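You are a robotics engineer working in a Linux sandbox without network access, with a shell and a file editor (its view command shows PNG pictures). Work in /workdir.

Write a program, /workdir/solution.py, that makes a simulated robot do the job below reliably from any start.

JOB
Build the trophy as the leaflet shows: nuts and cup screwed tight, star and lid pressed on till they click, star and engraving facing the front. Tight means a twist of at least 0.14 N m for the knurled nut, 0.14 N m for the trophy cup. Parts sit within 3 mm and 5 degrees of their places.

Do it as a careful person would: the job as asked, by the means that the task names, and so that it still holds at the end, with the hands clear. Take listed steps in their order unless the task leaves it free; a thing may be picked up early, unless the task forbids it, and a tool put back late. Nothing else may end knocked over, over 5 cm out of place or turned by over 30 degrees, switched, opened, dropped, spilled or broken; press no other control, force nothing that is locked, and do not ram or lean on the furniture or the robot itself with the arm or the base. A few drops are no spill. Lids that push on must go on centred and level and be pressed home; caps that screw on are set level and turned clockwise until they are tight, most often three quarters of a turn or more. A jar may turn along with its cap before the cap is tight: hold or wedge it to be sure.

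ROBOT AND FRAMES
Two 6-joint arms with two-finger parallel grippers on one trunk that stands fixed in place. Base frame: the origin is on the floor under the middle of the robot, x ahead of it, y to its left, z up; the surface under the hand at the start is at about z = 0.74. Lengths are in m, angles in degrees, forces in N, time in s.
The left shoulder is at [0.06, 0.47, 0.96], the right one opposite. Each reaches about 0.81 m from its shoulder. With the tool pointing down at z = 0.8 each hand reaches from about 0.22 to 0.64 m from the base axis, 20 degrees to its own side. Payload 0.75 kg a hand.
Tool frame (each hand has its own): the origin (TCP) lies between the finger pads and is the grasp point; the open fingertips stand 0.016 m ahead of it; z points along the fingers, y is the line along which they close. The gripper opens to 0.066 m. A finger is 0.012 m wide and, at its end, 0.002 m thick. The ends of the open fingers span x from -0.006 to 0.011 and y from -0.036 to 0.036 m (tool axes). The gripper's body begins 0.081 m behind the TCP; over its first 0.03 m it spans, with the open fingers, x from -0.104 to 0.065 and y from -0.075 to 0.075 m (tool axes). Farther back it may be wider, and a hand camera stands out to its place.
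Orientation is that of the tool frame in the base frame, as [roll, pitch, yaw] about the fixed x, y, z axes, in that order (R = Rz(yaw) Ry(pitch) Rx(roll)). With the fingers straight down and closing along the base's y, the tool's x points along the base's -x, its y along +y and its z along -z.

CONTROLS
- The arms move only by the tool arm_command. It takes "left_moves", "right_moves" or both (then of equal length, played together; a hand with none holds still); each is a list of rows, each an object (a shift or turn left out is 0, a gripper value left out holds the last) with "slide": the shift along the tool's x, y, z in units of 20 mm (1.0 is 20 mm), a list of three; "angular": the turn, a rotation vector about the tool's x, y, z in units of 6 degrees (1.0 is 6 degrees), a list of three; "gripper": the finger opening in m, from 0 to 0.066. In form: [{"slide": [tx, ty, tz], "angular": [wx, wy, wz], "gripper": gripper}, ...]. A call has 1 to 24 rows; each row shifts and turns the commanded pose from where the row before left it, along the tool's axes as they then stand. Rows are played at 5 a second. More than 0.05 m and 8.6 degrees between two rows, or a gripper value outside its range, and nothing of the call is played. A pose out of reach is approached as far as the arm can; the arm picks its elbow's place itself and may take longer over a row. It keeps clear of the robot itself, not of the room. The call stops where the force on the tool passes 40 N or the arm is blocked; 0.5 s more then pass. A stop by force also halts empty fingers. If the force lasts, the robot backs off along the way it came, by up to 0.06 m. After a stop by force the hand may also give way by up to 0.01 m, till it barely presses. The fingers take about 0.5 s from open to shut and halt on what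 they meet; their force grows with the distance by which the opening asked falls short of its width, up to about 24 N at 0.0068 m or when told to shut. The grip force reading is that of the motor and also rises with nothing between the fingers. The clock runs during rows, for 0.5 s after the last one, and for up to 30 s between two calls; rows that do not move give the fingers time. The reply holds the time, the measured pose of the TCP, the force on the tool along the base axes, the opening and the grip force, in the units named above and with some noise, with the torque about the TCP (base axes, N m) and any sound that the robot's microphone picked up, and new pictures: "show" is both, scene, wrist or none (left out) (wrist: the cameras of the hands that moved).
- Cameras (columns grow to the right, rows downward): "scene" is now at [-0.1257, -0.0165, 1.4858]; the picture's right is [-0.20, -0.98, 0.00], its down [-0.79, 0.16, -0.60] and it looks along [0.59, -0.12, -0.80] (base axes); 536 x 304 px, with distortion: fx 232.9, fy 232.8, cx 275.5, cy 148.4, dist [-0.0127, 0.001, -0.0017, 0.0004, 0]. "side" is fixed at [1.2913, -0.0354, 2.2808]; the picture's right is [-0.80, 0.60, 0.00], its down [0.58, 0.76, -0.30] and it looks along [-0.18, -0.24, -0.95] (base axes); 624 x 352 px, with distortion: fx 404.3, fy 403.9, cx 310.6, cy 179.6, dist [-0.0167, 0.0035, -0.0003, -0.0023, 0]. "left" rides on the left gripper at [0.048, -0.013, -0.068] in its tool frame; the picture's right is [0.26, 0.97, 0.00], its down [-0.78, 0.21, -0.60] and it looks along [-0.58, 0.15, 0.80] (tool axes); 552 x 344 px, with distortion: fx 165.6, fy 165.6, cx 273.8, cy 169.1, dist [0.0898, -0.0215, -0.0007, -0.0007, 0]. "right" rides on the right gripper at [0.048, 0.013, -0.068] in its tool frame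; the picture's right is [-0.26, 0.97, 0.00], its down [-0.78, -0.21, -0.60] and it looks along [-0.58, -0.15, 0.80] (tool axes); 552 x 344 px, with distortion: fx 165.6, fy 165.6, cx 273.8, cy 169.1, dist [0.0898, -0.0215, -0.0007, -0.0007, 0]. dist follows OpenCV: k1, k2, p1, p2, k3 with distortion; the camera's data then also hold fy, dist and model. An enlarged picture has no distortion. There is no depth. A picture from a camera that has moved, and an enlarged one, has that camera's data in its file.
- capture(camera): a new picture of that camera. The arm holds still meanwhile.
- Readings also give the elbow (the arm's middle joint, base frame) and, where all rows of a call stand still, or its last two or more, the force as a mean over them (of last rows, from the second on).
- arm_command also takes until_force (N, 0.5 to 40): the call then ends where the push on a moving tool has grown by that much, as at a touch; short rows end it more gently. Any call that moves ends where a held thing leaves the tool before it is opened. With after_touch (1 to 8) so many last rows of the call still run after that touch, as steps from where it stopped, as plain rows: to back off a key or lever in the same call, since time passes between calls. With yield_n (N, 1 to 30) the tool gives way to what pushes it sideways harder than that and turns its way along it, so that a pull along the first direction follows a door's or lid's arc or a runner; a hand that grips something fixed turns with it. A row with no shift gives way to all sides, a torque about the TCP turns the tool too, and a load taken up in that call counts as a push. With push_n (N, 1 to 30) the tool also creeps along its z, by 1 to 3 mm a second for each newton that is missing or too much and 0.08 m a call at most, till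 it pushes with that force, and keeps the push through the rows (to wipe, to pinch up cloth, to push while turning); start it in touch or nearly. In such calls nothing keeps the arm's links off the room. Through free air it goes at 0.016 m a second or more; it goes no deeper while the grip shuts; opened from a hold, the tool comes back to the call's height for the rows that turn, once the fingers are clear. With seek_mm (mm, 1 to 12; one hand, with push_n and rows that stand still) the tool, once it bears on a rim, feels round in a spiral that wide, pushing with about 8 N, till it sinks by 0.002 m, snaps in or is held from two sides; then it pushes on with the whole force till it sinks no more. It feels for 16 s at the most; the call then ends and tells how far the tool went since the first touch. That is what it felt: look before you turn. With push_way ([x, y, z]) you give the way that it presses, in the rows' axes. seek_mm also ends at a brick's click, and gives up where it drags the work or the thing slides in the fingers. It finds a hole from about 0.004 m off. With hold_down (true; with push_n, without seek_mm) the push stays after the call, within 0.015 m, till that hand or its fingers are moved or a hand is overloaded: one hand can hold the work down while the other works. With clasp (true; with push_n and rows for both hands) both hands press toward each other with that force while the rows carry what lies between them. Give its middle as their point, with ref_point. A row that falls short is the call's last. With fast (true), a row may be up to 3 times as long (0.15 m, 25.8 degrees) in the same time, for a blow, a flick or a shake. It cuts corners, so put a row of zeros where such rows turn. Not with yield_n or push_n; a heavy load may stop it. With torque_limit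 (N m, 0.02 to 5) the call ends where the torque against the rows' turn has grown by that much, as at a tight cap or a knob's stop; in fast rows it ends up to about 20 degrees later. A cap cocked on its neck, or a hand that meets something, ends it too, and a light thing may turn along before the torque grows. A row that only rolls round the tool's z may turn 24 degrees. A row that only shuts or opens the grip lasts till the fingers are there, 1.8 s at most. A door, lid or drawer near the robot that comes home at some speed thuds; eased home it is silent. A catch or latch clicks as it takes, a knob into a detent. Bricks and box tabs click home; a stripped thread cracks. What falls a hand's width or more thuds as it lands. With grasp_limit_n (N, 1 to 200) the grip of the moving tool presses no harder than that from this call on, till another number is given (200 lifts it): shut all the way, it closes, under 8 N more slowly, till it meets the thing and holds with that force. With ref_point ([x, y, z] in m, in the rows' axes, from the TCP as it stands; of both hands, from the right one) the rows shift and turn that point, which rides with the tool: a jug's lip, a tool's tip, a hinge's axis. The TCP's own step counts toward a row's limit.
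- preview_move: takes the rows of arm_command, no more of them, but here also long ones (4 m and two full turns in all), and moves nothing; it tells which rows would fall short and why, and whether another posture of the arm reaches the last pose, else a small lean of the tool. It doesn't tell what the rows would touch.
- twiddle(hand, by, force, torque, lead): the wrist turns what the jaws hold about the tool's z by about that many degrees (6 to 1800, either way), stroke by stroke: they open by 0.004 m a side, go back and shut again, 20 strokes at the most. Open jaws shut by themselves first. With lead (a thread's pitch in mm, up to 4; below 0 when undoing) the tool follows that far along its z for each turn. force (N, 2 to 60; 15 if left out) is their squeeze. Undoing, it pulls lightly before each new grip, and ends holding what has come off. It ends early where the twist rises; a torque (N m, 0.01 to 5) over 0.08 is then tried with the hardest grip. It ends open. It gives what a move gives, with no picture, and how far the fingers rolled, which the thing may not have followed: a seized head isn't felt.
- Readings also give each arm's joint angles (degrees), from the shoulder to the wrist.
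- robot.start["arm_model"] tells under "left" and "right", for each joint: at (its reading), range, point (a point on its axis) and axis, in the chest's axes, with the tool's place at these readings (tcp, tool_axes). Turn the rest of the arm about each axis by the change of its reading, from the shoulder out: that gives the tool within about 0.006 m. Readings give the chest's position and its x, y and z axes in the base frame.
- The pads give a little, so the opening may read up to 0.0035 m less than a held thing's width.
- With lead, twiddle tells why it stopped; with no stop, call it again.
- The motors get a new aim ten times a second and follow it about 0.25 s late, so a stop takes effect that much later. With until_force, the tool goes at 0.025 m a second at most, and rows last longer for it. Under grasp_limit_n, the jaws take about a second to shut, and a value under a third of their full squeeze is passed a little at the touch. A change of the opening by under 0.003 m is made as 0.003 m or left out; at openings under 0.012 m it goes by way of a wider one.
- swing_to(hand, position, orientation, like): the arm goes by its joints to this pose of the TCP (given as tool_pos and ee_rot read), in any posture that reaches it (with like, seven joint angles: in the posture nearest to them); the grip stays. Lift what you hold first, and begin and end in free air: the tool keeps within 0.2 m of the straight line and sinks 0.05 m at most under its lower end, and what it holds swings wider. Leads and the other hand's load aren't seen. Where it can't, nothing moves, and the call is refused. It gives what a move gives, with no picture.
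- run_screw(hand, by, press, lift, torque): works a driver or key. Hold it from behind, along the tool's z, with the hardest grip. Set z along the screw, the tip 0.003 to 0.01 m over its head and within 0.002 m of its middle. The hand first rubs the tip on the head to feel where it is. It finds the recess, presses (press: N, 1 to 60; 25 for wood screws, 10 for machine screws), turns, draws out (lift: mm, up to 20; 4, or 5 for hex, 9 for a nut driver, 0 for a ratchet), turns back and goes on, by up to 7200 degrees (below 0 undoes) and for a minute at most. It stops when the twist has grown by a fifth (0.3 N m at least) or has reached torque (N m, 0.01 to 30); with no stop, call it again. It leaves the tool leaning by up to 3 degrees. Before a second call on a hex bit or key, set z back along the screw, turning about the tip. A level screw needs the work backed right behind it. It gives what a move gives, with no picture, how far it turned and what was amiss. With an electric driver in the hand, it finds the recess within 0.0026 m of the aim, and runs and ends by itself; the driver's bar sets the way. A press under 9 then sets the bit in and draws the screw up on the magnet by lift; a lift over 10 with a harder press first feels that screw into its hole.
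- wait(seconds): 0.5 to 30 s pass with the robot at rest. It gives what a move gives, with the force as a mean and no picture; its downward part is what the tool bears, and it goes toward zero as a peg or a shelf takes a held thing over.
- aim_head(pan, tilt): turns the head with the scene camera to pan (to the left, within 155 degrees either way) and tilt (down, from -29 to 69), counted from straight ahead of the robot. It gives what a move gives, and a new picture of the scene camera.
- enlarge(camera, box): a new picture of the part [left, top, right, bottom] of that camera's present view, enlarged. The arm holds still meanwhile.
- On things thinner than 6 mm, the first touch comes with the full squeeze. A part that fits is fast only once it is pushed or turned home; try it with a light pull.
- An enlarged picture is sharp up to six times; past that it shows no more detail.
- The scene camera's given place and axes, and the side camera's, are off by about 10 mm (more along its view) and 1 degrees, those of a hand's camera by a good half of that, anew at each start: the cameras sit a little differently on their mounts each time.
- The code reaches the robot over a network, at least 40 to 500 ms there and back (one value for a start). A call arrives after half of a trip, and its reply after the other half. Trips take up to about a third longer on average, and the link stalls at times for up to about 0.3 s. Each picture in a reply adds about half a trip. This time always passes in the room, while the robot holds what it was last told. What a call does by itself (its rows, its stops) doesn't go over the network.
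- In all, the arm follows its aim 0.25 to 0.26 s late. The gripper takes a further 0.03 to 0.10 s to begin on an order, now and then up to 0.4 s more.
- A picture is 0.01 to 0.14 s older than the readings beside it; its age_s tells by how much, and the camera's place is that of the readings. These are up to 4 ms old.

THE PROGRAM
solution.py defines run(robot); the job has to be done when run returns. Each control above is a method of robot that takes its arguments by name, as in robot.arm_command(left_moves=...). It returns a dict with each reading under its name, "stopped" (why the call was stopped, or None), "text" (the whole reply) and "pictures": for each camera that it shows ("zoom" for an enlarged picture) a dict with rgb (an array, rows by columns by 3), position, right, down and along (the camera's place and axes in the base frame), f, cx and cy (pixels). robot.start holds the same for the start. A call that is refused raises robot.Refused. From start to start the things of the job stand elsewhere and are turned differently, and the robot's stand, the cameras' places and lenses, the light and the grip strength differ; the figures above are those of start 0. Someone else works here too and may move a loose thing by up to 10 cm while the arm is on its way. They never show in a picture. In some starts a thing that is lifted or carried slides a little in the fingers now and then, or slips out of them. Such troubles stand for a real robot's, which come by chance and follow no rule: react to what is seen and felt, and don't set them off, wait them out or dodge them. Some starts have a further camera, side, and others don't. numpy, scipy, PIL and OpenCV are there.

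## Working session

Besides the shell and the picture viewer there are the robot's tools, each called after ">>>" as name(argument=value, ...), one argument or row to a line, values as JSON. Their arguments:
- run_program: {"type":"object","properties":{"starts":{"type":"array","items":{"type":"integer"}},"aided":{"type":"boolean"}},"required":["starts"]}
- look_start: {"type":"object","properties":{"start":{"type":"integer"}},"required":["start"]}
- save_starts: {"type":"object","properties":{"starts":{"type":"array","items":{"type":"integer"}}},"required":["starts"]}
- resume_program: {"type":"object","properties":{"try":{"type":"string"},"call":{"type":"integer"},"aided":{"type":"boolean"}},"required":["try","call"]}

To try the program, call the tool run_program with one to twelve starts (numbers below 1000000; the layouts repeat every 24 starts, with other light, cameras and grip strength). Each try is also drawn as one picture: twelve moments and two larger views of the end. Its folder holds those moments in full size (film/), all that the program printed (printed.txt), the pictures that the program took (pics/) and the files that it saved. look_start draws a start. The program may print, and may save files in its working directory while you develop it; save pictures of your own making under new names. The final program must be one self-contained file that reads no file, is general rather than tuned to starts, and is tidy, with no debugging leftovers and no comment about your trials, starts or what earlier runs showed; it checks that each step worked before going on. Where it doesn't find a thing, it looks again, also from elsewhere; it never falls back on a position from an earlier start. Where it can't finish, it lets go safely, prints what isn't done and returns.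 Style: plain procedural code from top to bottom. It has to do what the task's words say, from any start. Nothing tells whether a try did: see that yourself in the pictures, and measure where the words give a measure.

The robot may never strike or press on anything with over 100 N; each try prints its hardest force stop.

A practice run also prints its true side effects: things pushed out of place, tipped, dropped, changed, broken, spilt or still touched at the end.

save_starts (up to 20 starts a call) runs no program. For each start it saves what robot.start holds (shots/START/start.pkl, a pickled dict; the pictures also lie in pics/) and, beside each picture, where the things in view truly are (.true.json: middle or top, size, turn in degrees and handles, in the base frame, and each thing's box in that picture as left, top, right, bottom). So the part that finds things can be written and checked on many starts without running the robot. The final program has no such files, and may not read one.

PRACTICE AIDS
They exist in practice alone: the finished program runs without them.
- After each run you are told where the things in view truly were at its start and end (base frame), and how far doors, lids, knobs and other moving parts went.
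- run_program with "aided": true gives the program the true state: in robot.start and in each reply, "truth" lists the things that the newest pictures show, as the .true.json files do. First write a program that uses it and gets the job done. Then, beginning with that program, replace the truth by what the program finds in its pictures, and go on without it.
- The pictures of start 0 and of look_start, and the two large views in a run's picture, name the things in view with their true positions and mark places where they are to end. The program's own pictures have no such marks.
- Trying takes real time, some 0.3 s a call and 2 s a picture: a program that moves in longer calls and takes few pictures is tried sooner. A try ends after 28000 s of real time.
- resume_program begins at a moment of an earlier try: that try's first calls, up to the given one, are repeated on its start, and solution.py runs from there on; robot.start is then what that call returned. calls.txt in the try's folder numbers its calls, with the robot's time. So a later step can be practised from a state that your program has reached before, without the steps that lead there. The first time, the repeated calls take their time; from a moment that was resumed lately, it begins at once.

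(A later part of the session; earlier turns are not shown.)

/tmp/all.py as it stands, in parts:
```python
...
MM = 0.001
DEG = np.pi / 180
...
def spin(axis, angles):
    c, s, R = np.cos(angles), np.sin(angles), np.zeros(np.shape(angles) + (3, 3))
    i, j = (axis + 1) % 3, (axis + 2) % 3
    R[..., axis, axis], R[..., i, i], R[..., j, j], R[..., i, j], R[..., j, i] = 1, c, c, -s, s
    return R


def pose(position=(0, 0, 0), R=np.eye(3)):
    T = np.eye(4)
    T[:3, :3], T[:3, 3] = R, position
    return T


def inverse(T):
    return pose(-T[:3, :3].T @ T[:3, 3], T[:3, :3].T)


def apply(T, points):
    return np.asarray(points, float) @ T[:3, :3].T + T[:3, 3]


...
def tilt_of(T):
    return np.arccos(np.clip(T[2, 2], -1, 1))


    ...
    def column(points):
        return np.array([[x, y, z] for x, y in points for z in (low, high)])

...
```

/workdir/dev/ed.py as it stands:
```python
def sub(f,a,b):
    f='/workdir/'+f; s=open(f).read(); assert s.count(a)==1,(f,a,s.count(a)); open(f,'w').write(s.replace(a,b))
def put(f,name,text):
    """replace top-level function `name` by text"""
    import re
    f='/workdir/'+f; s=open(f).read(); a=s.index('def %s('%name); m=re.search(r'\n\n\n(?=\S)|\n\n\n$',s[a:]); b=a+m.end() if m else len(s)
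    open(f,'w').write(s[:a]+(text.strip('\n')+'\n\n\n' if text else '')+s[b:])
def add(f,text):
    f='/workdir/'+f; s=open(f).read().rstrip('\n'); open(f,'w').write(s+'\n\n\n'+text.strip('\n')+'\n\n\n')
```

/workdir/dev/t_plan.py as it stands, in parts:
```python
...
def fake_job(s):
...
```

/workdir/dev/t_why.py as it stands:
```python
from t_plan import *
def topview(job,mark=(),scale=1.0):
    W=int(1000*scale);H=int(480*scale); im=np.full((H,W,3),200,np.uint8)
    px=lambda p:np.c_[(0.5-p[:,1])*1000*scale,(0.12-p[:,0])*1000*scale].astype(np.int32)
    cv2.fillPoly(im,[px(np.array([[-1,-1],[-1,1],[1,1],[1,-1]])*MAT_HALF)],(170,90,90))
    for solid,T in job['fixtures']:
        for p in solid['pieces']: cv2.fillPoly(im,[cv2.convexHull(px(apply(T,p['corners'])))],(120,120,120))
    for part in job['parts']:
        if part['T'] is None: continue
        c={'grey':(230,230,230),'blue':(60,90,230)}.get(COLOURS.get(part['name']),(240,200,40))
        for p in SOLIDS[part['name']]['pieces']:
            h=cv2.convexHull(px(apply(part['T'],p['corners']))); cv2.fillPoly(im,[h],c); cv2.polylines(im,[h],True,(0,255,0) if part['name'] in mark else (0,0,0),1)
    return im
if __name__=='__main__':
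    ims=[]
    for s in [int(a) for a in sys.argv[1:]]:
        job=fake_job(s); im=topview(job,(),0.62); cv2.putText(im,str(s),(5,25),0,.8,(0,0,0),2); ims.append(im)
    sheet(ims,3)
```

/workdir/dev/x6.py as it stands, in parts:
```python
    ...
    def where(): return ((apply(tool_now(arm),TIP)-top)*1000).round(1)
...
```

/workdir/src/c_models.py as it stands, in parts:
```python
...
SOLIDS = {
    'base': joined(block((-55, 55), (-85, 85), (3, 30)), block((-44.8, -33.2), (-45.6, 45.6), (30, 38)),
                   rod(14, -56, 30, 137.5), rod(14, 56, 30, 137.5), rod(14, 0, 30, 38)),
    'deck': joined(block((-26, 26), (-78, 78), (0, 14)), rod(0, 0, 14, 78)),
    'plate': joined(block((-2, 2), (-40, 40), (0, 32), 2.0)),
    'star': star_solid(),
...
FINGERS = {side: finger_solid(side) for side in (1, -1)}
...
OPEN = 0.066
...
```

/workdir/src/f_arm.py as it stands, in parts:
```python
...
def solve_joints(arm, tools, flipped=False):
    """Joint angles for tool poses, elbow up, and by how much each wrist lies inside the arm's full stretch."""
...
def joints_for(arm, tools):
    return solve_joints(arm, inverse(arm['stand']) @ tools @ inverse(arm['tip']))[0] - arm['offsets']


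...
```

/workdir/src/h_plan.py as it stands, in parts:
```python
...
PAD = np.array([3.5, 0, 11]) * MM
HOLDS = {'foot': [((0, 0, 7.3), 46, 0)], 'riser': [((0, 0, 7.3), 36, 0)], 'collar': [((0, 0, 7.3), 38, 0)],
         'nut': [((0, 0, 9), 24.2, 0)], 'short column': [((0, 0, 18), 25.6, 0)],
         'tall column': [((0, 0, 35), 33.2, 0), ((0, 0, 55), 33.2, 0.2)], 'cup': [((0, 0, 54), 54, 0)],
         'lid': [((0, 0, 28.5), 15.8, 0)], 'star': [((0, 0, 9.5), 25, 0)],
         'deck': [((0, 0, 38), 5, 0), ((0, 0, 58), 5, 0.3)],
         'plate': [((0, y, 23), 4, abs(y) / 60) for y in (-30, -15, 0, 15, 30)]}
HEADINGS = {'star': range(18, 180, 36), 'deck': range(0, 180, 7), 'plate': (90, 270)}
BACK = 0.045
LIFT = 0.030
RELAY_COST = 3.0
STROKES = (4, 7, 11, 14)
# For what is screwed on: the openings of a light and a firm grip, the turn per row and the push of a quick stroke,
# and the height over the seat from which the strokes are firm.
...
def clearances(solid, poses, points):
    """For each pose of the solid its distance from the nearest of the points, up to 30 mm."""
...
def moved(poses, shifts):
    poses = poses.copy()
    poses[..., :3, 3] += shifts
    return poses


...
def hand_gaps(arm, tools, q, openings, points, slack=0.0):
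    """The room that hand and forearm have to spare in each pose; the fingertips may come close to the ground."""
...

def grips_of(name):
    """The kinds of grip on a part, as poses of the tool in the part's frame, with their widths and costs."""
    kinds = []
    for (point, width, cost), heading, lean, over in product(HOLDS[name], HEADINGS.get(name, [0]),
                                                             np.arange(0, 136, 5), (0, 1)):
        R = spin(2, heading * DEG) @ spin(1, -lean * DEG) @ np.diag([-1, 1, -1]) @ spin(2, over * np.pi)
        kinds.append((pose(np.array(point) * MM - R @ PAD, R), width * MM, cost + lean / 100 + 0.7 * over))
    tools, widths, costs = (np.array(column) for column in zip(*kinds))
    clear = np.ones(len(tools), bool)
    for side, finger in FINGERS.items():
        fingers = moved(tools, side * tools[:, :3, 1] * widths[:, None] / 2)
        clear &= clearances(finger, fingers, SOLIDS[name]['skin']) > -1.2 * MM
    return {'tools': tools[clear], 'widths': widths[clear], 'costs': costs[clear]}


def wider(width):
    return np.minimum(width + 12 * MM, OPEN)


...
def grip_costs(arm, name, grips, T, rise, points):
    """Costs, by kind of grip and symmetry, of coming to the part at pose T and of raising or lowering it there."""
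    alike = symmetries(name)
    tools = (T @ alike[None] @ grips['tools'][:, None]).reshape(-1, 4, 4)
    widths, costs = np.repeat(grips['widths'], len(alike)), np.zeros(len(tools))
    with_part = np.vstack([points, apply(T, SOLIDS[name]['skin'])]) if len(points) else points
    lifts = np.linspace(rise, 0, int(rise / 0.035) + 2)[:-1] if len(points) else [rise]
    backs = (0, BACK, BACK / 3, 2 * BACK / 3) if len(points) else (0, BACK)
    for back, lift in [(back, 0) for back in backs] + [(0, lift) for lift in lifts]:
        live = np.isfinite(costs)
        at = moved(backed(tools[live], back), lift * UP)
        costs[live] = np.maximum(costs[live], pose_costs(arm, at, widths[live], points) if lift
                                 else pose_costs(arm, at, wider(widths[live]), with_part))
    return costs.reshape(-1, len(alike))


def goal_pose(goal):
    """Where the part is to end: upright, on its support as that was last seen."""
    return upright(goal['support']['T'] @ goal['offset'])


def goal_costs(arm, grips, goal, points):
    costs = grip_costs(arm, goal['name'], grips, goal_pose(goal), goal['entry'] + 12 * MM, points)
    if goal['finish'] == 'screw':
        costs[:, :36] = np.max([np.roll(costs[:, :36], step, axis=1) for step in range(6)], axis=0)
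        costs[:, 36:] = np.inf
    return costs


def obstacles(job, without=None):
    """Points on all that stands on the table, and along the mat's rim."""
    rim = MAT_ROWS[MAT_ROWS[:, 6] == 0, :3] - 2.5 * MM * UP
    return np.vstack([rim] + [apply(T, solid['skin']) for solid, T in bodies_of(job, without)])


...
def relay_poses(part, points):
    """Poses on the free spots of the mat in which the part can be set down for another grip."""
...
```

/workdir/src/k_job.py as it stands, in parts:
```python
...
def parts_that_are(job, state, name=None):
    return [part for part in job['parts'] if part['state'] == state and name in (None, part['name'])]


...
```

View /tmp/m.png

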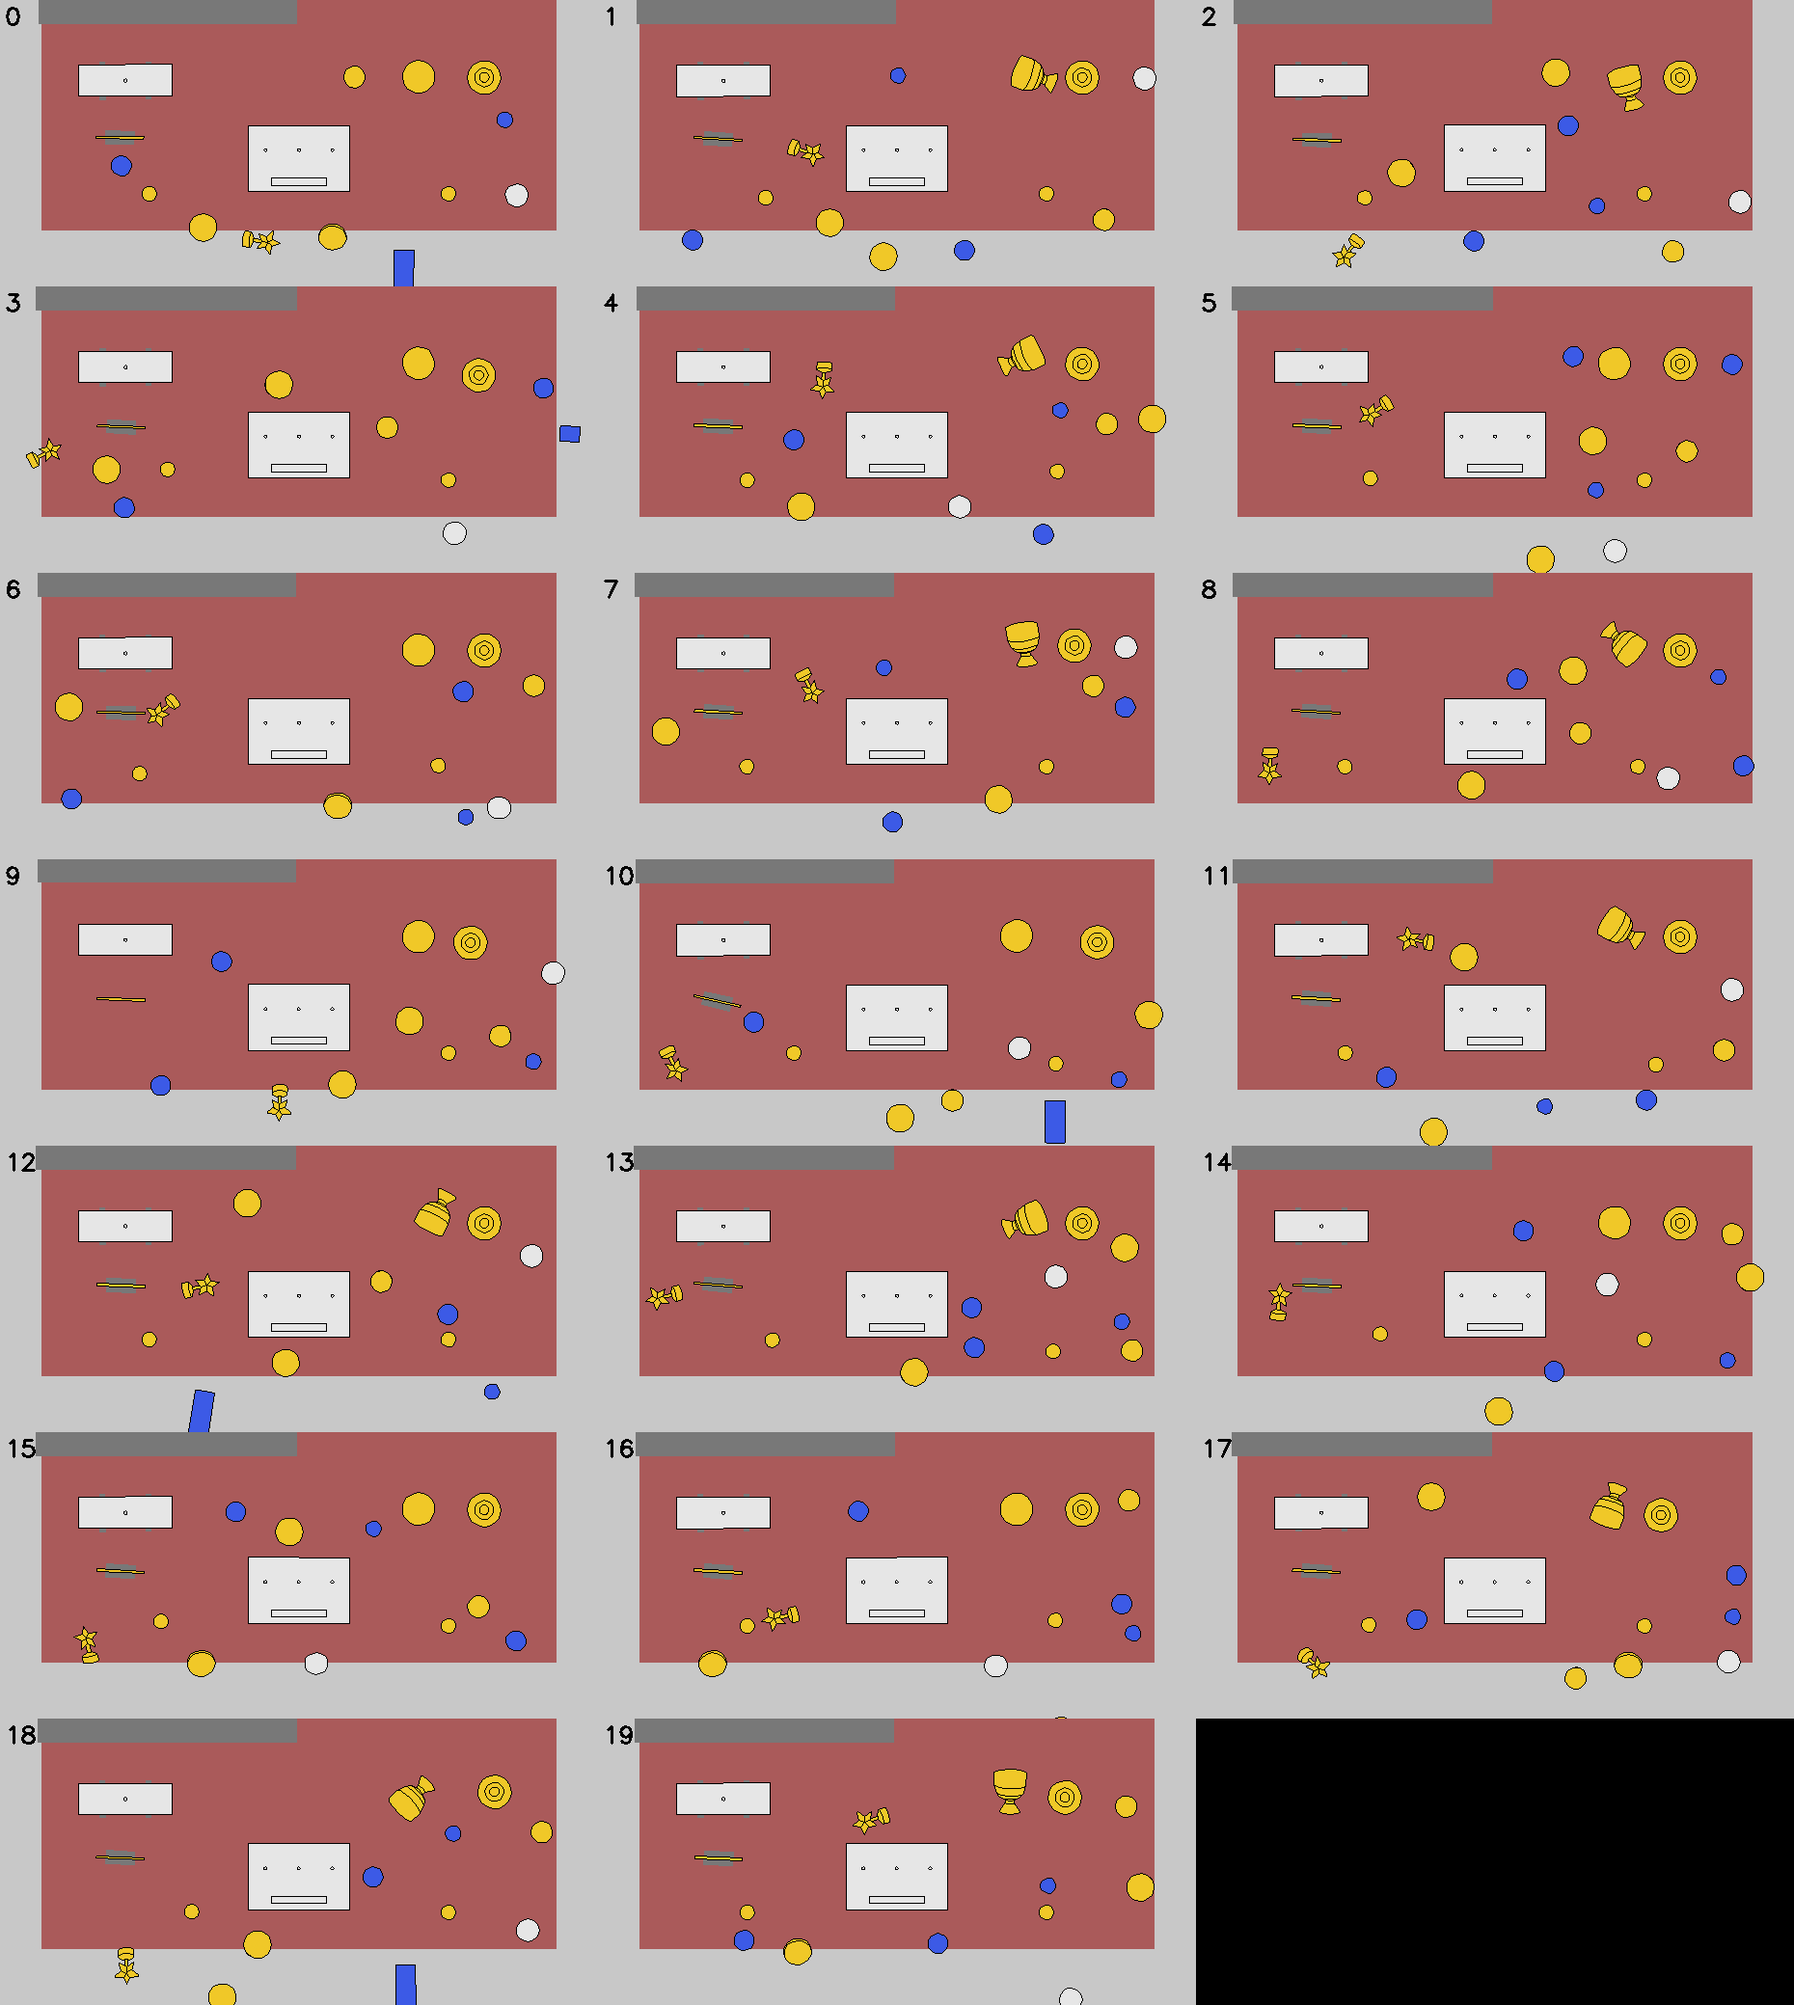

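```bash
cd /workdir; cat > dev/t_diag.py <<'EOF'
from t_why import *
import dv
def upto(job,name):
    for g in job['goals']:
        if g['name']==name: break
        p=[p for p in job['parts'] if p['name']==g['name'] and p['state']!='placed'][0]; p['T']=goal_pose(g); p['state']='placed'; g['done']=True
def diag(s,name):
    job=fake_job(s); upto(job,name)
    for part in parts_that_are(job,'loose',name):
        msg='%d %s %s t%d:'%(s,name,(part['T'][:3,3]*1000).round(),tilt_of(part['T'])/DEG)
        for label,pts,w in (('all',obstacles(job,part),12),('snug',obstacles(job,part),6),('free',np.zeros((0,3)),12)):
            dv.wider=lambda width:np.minimum(width+w*MM,OPEN)
            g=grips_of(name); takes=np.array([grip_costs(a,name,g,part['T'],LIFT,pts) for a in job['arms']]).min(2)
            dv.wider=lambda width:np.minimum(width+12*MM,OPEN)
            ends=np.min([[goal_costs(a,g,goal,obstacles(job,part)) for a in job['arms']] for goal in job['goals'] if goal['name']==name],axis=(0,3))
            msg+=' | %s take %s %.1f direct %.1f'%(label,np.isfinite(takes).sum(1),(takes+g['costs']).min(),(takes+ends+g['costs']).min())
        print(msg)
if __name__=='__main__':
    for s,n in ((2,'foot'),(3,'foot'),(11,'foot'),(15,'foot'),(12,'foot'),(0,'riser'),(1,'short column'),(7,'short column'),(7,'cup')): diag(s,n)
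    for s in range(20): diag(s,'star')
    HEADINGS['star']=[0]; print('corner')
    for s in range(20): diag(s,'star')
EOF
./py dev/t_diag.py; grep -E "plan_move|star" runs/022_start9/printed.txt | head -20 | cut -c1-200
```

```text
2 foot [-169.  156.   -0.] t0: | all take [19  0] 1.2 direct 3.5 | snug take [19  0] 1.9 direct 4.2 | free take [19  0] 0.2 direct 2.6
2 foot [  -2. -102.   -0.] t0: | all take [0 0] inf direct inf | snug take [0 0] inf direct inf | free take [0 5] 1.4 direct 4.1
3 foot [-44.  33.  -0.] t0: | all take [0 0] inf direct inf | snug take [1 0] 3.7 direct inf | free take [11  0] 0.9 direct 2.8
3 foot [-187.  322.   -0.] t0: | all take [19  0] 1.0 direct 3.3 | snug take [19  0] 1.7 direct 4.0 | free take [20  0] 0.1 direct 2.4
11 foot [-336.  102.  -12.] t0: | all take [19 15] 1.0 direct 3.4 | snug take [19 15] 1.7 direct 4.1 | free take [19 15] 0.1 direct 2.5
11 foot [-44.  51.  -0.] t0: | all take [0 0] inf direct inf | snug take [0 0] inf direct inf | free take [5 0] 1.6 direct 3.9
15 foot [-47.  16.  -0.] t0: | all take [0 0] inf direct inf | snug take [0 0] inf direct inf | free take [8 0] 1.1 direct 3.1
15 foot [-265.  164.   -1.] t29: | all take [32  0] 1.2 direct 3.3 | snug take [32  0] 1.8 direct 4.0 | free take [33  0] 0.2 direct 2.4
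12 foot [-243.   22.    0.] t0: | all take [21 11] 1.1 direct 3.4 | snug take [21 11] 1.8 direct 4.0 | free take [21 11] 0.2 direct 2.4
12 foot [24. 87. -0.] t0: | all take [6 0] 2.2 direct 4.1 | snug take [6 0] 2.8 direct 4.8 | free take [6 0] 1.3 direct 3.2
0 riser [ -9. -93.   0.] t0: | all take [0 0] inf direct inf | snug take [0 0] inf direct inf | free take [0 4] 1.8 direct 3.8
1 short column [-6. -2.  0.] t0: | all take [0 0] inf direct inf | snug take [0 0] inf direct inf | free take [ 0 16] 1.1 direct 2.1
7 short column [-38.  21.   0.] t0: | all take [0 0] inf direct inf | snug take [0 0] inf direct inf | free take [20  0] 0.9 direct 1.8
7 cup [ -33. -218.   16.] t76: | all take [ 0 12] 3.0 direct inf | snug take [ 0 12] 3.7 direct inf | free take [ 0 12] 2.0 direct inf
0 star [-280.   92.    2.] t98: | all take [8 5] 2.7 direct inf | snug take [0 0] inf direct inf | free take [8 5] 1.3 direct inf
1 star [-126.  178.   15.] t100: | all take [14  0] 2.5 direct inf | snug take [21  3] 3.4 direct inf | free take [14  0] 1.6 direct inf
2 star [-279.  228.    3.] t99: | all take [30  0] 2.0 direct inf | snug take [54  0] 2.6 direct inf | free take [44  0] 1.1 direct inf
3 star [-173.  450.    2.] t90: | all take [34  0] 2.1 direct 4.0 | snug take [33  0] 2.5 direct 4.3 | free take [46  0] 0.8 direct 2.6
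4 star [ -9. 121.  15.] t101: | all take [1 0] 3.8 direct inf | snug take [1 0] 4.5 direct inf | free take [5 0] 2.6 direct inf
5 star [-73. 177.  14.] t99: | all take [19  0] 2.7 direct inf | snug take [29  0] 2.7 direct inf | free take [23  0] 1.3 direct 4.9
6 star [-92. 207.  15.] t100: | all take [22  0] 1.9 direct inf | snug take [25  0] 2.4 direct inf | free take [25  0] 1.0 direct inf
7 star [-45. 159.  15.] t101: | all take [22  0] 1.9 direct 5.0 | snug take [26  0] 2.9 direct 5.6 | free take [29  0] 1.1 direct 3.9
8 star [-175.  376.   15.] t101: | all take [44  0] 1.9 direct 5.9 | snug take [65  0] 2.6 direct 5.5 | free take [44  0] 1.0 direct 5.9
9 star [-262.   32.   16.] t115: | all take [40 20] 2.1 direct 5.7 | snug take [42 20] 2.6 direct 5.9 | free take [40 20] 1.1 direct 5.4
10 star [-197.  386.   15.] t101: | all take [36  0] 1.9 direct 4.7 | snug take [53  0] 2.2 direct 4.2 | free take [36  0] 0.9 direct 3.7
11 star [-20. 105.  13.] t97: | all take [0 0] inf direct inf | snug take [0 0] inf direct inf | free take [0 0] inf direct inf
12 star [-123.  192.   14.] t98: | all take [15  0] 2.2 direct inf | snug take [36  0] 3.0 direct inf | free take [16  0] 1.1 direct inf
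13 star [-126.  362.   14.] t98: | all take [18  0] 2.0 direct inf | snug take [52  0] 2.5 direct 5.5 | free take [18  0] 1.1 direct inf
14 star [-170.  363.   14.] t98: | all take [21  0] 1.9 direct inf | snug take [34  0] 2.5 direct 4.9 | free take [21  0] 1.0 direct inf
15 star [-264.  347.   14.] t98: | all take [8 0] 1.8 direct inf | snug take [22  0] 2.4 direct 4.0 | free take [8 0] 0.8 direct inf
16 star [-184.  167.   14.] t98: | all take [19  0] 1.9 direct inf | snug take [37  0] 2.3 direct inf | free take [22  0] 1.0 direct inf
17 star [-250.  321.   16.] t116: | all take [31  0] 1.7 direct 5.4 | snug take [31  0] 2.3 direct 6.0 | free take [31  0] 0.8 direct 5.0
18 star [-269.  289.   16.] t115: | all take [39  0] 1.7 direct inf | snug take [39  0] 2.4 direct inf | free take [60  0] 0.8 direct inf
19 star [-41.  17.  15.] t100: | all take [0 0] inf direct inf | snug take [0 0] inf direct inf | free take [0 0] inf direct inf
corner
0 star [-280.   92.    2.] t98: | all take [0 0] inf direct inf | snug take [0 0] inf direct inf | free take [0 0] inf direct inf
1 star [-126.  178.   15.] t100: | all take [4 0] 3.9 direct inf | snug take [4 0] 4.5 direct inf | free take [5 6] 2.2 direct 3.8
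2 star [-279.  228.    3.] t99: | all take [14  0] 2.9 direct inf | snug take [14  0] 3.3 direct inf | free take [14  0] 1.8 direct inf
3 star [-173.  450.    2.] t90: | all take [4 0] 3.3 direct 5.4 | snug take [3 0] 3.3 direct inf | free take [11  0] 0.8 direct 2.7
4 star [ -9. 121.  15.] t101: | all take [0 0] inf direct inf | snug take [0 0] inf direct inf | free take [0 0] inf direct inf
5 star [-73. 177.  14.] t99: | all take [23  0] 1.8 direct 4.1 | snug take [23  0] 2.4 direct 4.7 | free take [25  0] 1.0 direct 3.2
6 star [-92. 207.  15.] t100: | all take [21  0] 1.9 direct 6.3 | snug take [21  0] 2.5 direct 6.7 | free take [25  0] 1.0 direct 5.0
7 star [-45. 159.  15.] t101: | all take [17  0] 1.9 direct 4.3 | snug take [17  0] 2.5 direct 4.9 | free take [23  0] 1.0 direct 2.7
8 star [-175.  376.   15.] t101: | all take [17  0] 2.6 direct inf | snug take [17  0] 3.2 direct inf | free take [17  0] 1.8 direct inf
9 star [-262.   32.   16.] t115: | all take [29  0] 1.7 direct 4.6 | snug take [29  0] 2.3 direct 4.8 | free take [31  0] 1.0 direct 4.2
10 star [-197.  386.   15.] t101: | all take [39  0] 1.7 direct 4.6 | snug take [39  0] 2.2 direct 5.2 | free take [39  0] 0.8 direct 3.6
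11 star [-20. 105.  13.] t97: | all take [0 0] inf direct inf | snug take [0 0] inf direct inf | free take [0 0] inf direct inf
12 star [-123.  192.   14.] t98: | all take [28  0] 2.0 direct inf | snug take [28  0] 2.6 direct inf | free take [28  0] 1.2 direct inf
13 star [-126.  362.   14.] t98: | all take [39  0] 1.6 direct 3.3 | snug take [39  0] 2.2 direct 3.9 | free take [39  0] 0.7 direct 2.4
14 star [-170.  363.   14.] t98: | all take [22  0] 1.8 direct 4.3 | snug take [22  0] 2.4 direct 4.7 | free take [23  0] 1.0 direct 3.2
15 star [-264.  347.   14.] t98: | all take [37  0] 1.7 direct 3.4 | snug take [37  0] 2.3 direct 4.0 | free take [37  0] 0.8 direct 2.5
16 star [-184.  167.   14.] t98: | all take [27  0] 1.8 direct inf | snug take [27  0] 2.4 direct inf | free take [29  0] 1.0 direct inf
17 star [-250.  321.   16.] t116: | all take [18  0] 2.3 direct 4.7 | snug take [16  0] 2.5 direct 4.8 | free take [18  0] 1.1 direct 4.1
18 star [-269.  289.   16.] t115: | all take [31  0] 1.9 direct 5.5 | snug take [31  0] 2.3 direct 5.6 | free take [32  0] 1.0 direct 5.5
19 star [-41.  17.  15.] t100: | all take [0 0] inf direct inf | snug take [0 0] inf direct inf | free take [0 0] inf direct inf
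  40    73   115   plan_move calls 0 t1 == star left 4.8 h7 az-4 ln50 UP q[-61,45,97,82,40,48] -> az0 ln64 q[-53,62,62,85,46,-118] 
  44    88   133    fit locate star sh0.88 n268 su2 moved [ 0.1 -0.5 -1.2  1.1  3.  -0.7] at [-261.6   30.9   13.4] tilt 112.3 t0.1
  53   106   170    fit measure_held star sh0.88 n228 su2 moved [-0.6  0.3  0.8  0.  -0.6 -0. ] at [-130.5    1.2   49.5] tilt 0.9 t0.1
  53   106   170    fit measure_held star sh0.87 n227 su1 moved [-1.7 -0.2  0.7  0.5 -0.5 -2.4] at [-131.6    0.9   49.4] tilt 1.1 t0.2
  53   106   170    fit measure_held star sh0.80 n230 su1 moved [-0.1  0.   0.7 -0.1  0.  -0. ] at [-130.4    0.9   49.4] tilt 0.3 t0.0
  69   126   228    fit do star sh0.86 n249 su1 moved [ 0.2  0.2  0.2 -0.3 -0.  -1.2] at [-130.4    0.3   29.9] tilt 0.3 t0.0
  69   126   230   plan_move calls 0 t2 == foot left 3.8 h7 az-30 ln35 q[-57,53,69,30,29,-54] -> az-59 ln34 q[-31,50,69,-31,33,46] 
  91   166   307   plan_move calls 0 t1 == foot right 4.1 h7 az-3 ln40 q[41,48,82,-56,34,90] -> az60 ln39 q[36,57,55,29,34,-42] 
 118   220   423   plan_move calls 0 t14 == tall column left 2.3 h35 az50 ln24 q[-39,32,102,31,51,-114] -> az-29 ln24 q[-37,49,59,3,47,-14] 
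 141   279   531   plan_move calls 0 t3 == tall column left 3.3 h55 az-54 ln45 q[-20,52,66,-50,31,66] -> az-29 ln44 q[-47,55,52,22,31,-36] 
 162   319   617   plan_move calls 0 t1 == plate left 3.8 h22 az-91 ln25 q[-6,50,68,-30,62,95] -> az-89 ln24 q[-38,61,40,-23,64,55] 
 192   366   714   plan_move calls 0 t3 == deck left 2.5 h38 az-32 ln34 q[-8,49,68,-26,32,38] -> az-32 ln34 q[-42,46,53,6,46,-16] 
 214   404   790   plan_move calls 0 t2 == nut right 3.5 h9 az80 ln39 q[16,40,98,65,41,-114] -> az60 ln39 q[36,49,52,23,44,-35] 
```

```bash
cd /workdir; cat > dev/t_diag2.py <<'EOF'
from t_diag import *
job=fake_job(0); a=job['arms'][0]; print(a['limits']/DEG, a['upper'],a['fore'],a['tool'],a['crook']/DEG)
def scan(s,name,early,which):
    job=fake_job(s)
    if not early: upto(job,name)
    part=max(parts_that_are(job,'loose',name),key=lambda p:p['T'][0,3]); pts=obstacles(job,part)
    point,width,_=HOLDS[name][0]; c=apply(part['T'],np.array(point)*MM); out=[]
    for arm in job['arms']:
        cand=list(product(np.arange(-180,180,3),np.arange(0,80,2),(0,1)))
        R=np.array([spin(2,h*DEG)@spin(1,-l*DEG)@np.diag([-1,1,-1])@spin(2,o*np.pi) for h,l,o in cand])
        tools=np.array([pose(c-r@PAD,r) for r in R]); q=joints_for(arm,tools)
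        lim=arm['limits'].copy(); lim[4,0]=5*DEG; lim[2,0]=16*DEG
        room=np.minimum(q-lim[:,0],lim[:,1]-q).min(-1)/DEG; reach=solve_joints(arm,inverse(arm['stand'])@tools)[1]
        live=np.nonzero((room>0)&(reach>0))[0]
        if not len(live): continue
        gaps=hand_gaps(arm,tools[live],q[live],np.full(len(live),wider(width*MM)),pts,10*MM)/MM-10
        for need in (1,3,5):
            ok=room[live]>need
            if ok.any():
                k=live[ok][gaps[ok].argmax()]; out.append('%s room>%d: gap %.1f az%d ln%d o%d q%s'%(arm['hand'][0],need,gaps[ok].max(),*cand[k],(q[k]/DEG).round().astype(int).tolist()))
    print(s,name,'early' if early else 'late',(c*1000).round()); [print('    ',o) for o in out]
for s,n in ((2,'foot'),(3,'foot'),(11,'foot'),(15,'foot'),(0,'riser'),(1,'short column'),(7,'short column')):
    scan(s,n,True,0)
EOF
./py dev/t_diag2.py
```

```text
[[-175.  175.]
 [-104.   70.]
 [   2.  178.]
 [-175.  175.]
 [-105.  126.]
 [-175.  175.]] 0.3058341053577903 0.30005254539830184 0.19972253252950706 11.219716908024537
2 foot early [  -2. -102.    7.]
     r room>1: gap -2.9 az45 ln32 o0 q[28, 68, 37, 11, 46, -23]
     r room>3: gap -3.9 az42 ln34 o0 q[29, 66, 43, 11, 41, -20]
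     r room>5: gap -6.0 az42 ln36 o0 q[29, 64, 46, 13, 37, -22]
3 foot early [-44.  33.   7.]
     l room>1: gap 5.6 az-6 ln20 o0 q[-36, 67, 35, 11, 61, -34]
     l room>3: gap 5.6 az-6 ln20 o0 q[-36, 67, 35, 11, 61, -34]
     l room>5: gap 1.1 az-9 ln22 o0 q[-36, 64, 42, 12, 55, -32]
11 foot early [-44.  51.   7.]
     l room>1: gap -3.9 az-27 ln34 o0 q[-40, 68, 38, 11, 41, -20]
     l room>3: gap -6.0 az-24 ln36 o0 q[-41, 67, 41, 16, 39, -27]
     l room>5: gap -7.8 az-54 ln52 o0 q[-33, 61, 61, -65, 18, 77]
15 foot early [-47.  16.   7.]
     l room>1: gap 3.1 az0 ln30 o0 q[-40, 67, 38, 26, 56, -55]
     l room>3: gap 0.6 az0 ln32 o0 q[-40, 66, 42, 29, 53, -58]
     l room>5: gap -1.7 az0 ln34 o0 q[-40, 65, 45, 32, 50, -61]
0 riser early [ -9. -93.   7.]
     r room>1: gap 8.1 az12 ln36 o1 q[29, 68, 40, -16, 39, -153]
     r room>3: gap 6.6 az12 ln38 o1 q[29, 66, 43, -19, 35, -151]
     r room>5: gap 4.5 az12 ln42 o1 q[30, 64, 50, -26, 28, -143]
1 short column early [-6. -2. 18.]
     r room>1: gap 22.0 az39 ln28 o0 q[30, 67, 36, 6, 50, -12]
     r room>3: gap 22.0 az39 ln28 o0 q[30, 67, 36, 6, 50, -12]
     r room>5: gap 20.0 az24 ln30 o0 q[32, 64, 41, -6, 45, 11]
7 short column early [-38.  21.  18.]
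     l room>1: gap 10.7 az-51 ln22 o0 q[-31, 67, 35, -9, 58, 23]
     l room>3: gap 10.7 az-51 ln22 o0 q[-31, 67, 35, -9, 58, 23]
     l room>5: gap 10.0 az-51 ln24 o0 q[-31, 64, 40, -10, 54, 25]
```

```bash
cd /workdir; ./py - <<'EOF'
from ed import *
f='src/h_plan.py'
sub(f,"""HEADINGS = {'star': range(18, 180, 36), 'deck': range(0, 180, 7), 'plate': (90, 270)}
""","""HEADINGS = {'star': range(18, 180, 36), 'deck': range(0, 180, 7), 'plate': (90, 270)}
# The flats of the star's foot give it its true heading. A grip on the foot's corners is good enough to stand it up
# for a better one, and a skew grip to move it as it lies: (point, width, how awkward, skew, how rough).
ROUGH_HOLDS = {'star': [((0, 0, 8.5), 25.6, 0, 0, 1)] + [((0, 0, 6.5), 28, abs(skew) / 20, skew, 2)
                                                       for skew in (-45, -30, -15, 15, 30, 45)]}
""")
put(f,'grips_of','''
def grips_of(name):
    """The kinds of grip on a part, as poses of the tool in the part's frame, with their widths, costs and roughness."""
    holds = [hold + (0, 0, heading) for hold in HOLDS[name] for heading in HEADINGS.get(name, [0])]
    holds, kinds = holds + [hold + (0,) for hold in ROUGH_HOLDS.get(name, [])], []
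    for (point, width, cost, skew, rough, heading), lean, over in product(holds, np.arange(0, 136, 4), (0, 1)):
        R = (spin(0, skew * DEG) @ spin(2, heading * DEG) @ spin(1, -lean * DEG) @ np.diag([-1, 1, -1])
             @ spin(2, over * np.pi))
        kinds.append((pose(np.array(point) * MM - R @ PAD, R), width * MM, cost + lean / 100 + 0.7 * over, rough))
    grips = dict(zip(('tools', 'widths', 'costs', 'rough'), (np.array(column) for column in zip(*kinds))))
    clear = np.ones(len(kinds), bool)
    for side, finger in FINGERS.items():
        fingers = moved(grips['tools'], side * grips['tools'][:, :3, 1] * grips['widths'][:, None] / 2)
        clear &= clearances(finger, fingers, SOLIDS[name]['skin']) > -1.2 * MM
    return {key: column[clear] for key, column in grips.items()}
''')
sub(f,"    widths, costs = np.repeat(grips['widths'], len(alike)), np.zeros(len(tools))\n",
"""    widths = np.repeat(grips['widths'], len(alike))
    costs = np.repeat(np.where((grips['rough'] > 1) & (T[2, 2] > 0.7), np.inf, 0), len(alike))
""")
sub(f,"""points)
    if goal['finish'] == 'screw':""","""points)
    costs[grips['rough'] > 0] = np.inf
    if goal['finish'] == 'screw':""")
EOF
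cat > dev/t_cup.py <<'EOF'
from t_diag import *
job=fake_job(7); upto(job,'cup'); part=parts_that_are(job,'loose','cup')[0]; pts=obstacles(job,part); g=grips_of('cup'); arms=job['arms']
takes=np.array([grip_costs(a,'cup',g,part['T'],LIFT,pts) for a in arms]).min(2)
goal=[x for x in job['goals'] if x['name']=='cup'][0]; ends=np.array([goal_costs(a,g,goal,pts) for a in arms]).min(2)
lab=lambda k:'%d%s'%(np.degrees(np.arccos(-g['tools'][k][2,2])),'u' if g['tools'][k][2,0]>0 else '')
print('all',[lab(k) for k in range(len(g['tools']))])
print('take',[lab(k) for k in np.nonzero(np.isfinite(takes[1]))[0]]); print('end',[lab(k) for k in np.nonzero(np.isfinite(ends.min(0)))[0]])
poses=relay_poses(part,pts); print(len(poses)); t=time.time()
table=np.array([[grip_costs(a,'cup',g,T,LIFT,pts[:0]).min(1) for a in arms] for T in poses]); print(time.time()-t)
print('first',np.isfinite((table+takes).min((1,2))).sum(),'last',np.isfinite((table+ends).min((1,2))).sum())
print(part['T'])
EOF
./py dev/t_cup.py
```

```text
all ['0', '0', '4', '4u', '7', '7u', '11', '11u', '15', '15u', '19', '19u', '24', '24u', '27', '27u', '32', '32u', '36', '36u', '40', '40u', '44', '44u', '48', '48u', '52', '52u', '56', '56u', '59', '59u', '64', '64u', '68', '68u', '72', '72u', '76', '76u', '80', '80u', '84', '84u', '88', '88u', '92', '92u', '96', '96u', '100', '100u', '104', '104u', '108', '108u', '112', '112u', '116', '116u', '119', '119u', '124', '124u', '128', '128u', '132', '132u']
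take ['104', '104u', '108', '108u', '112', '112u', '116', '116u', '119', '119u', '124', '124u', '128', '128u', '132']
end ['24', '27', '32', '36', '36u', '40', '40u', '44', '44u', '48', '48u', '52', '52u', '56', '56u', '59', '59u', '64', '64u', '68', '68u', '72', '72u', '76', '76u', '80', '80u', '84', '84u', '88', '88u', '92', '92u', '96', '96u', '100', '100u', '104', '104u']
317
1.8700587749481201
first 167 last 293
[[ 0.22 -0.16  0.96 -0.03]
 [ 0.14  0.98  0.13 -0.22]
 [-0.97  0.11  0.24  0.02]
 [ 0.    0.    0.    1.  ]]
```

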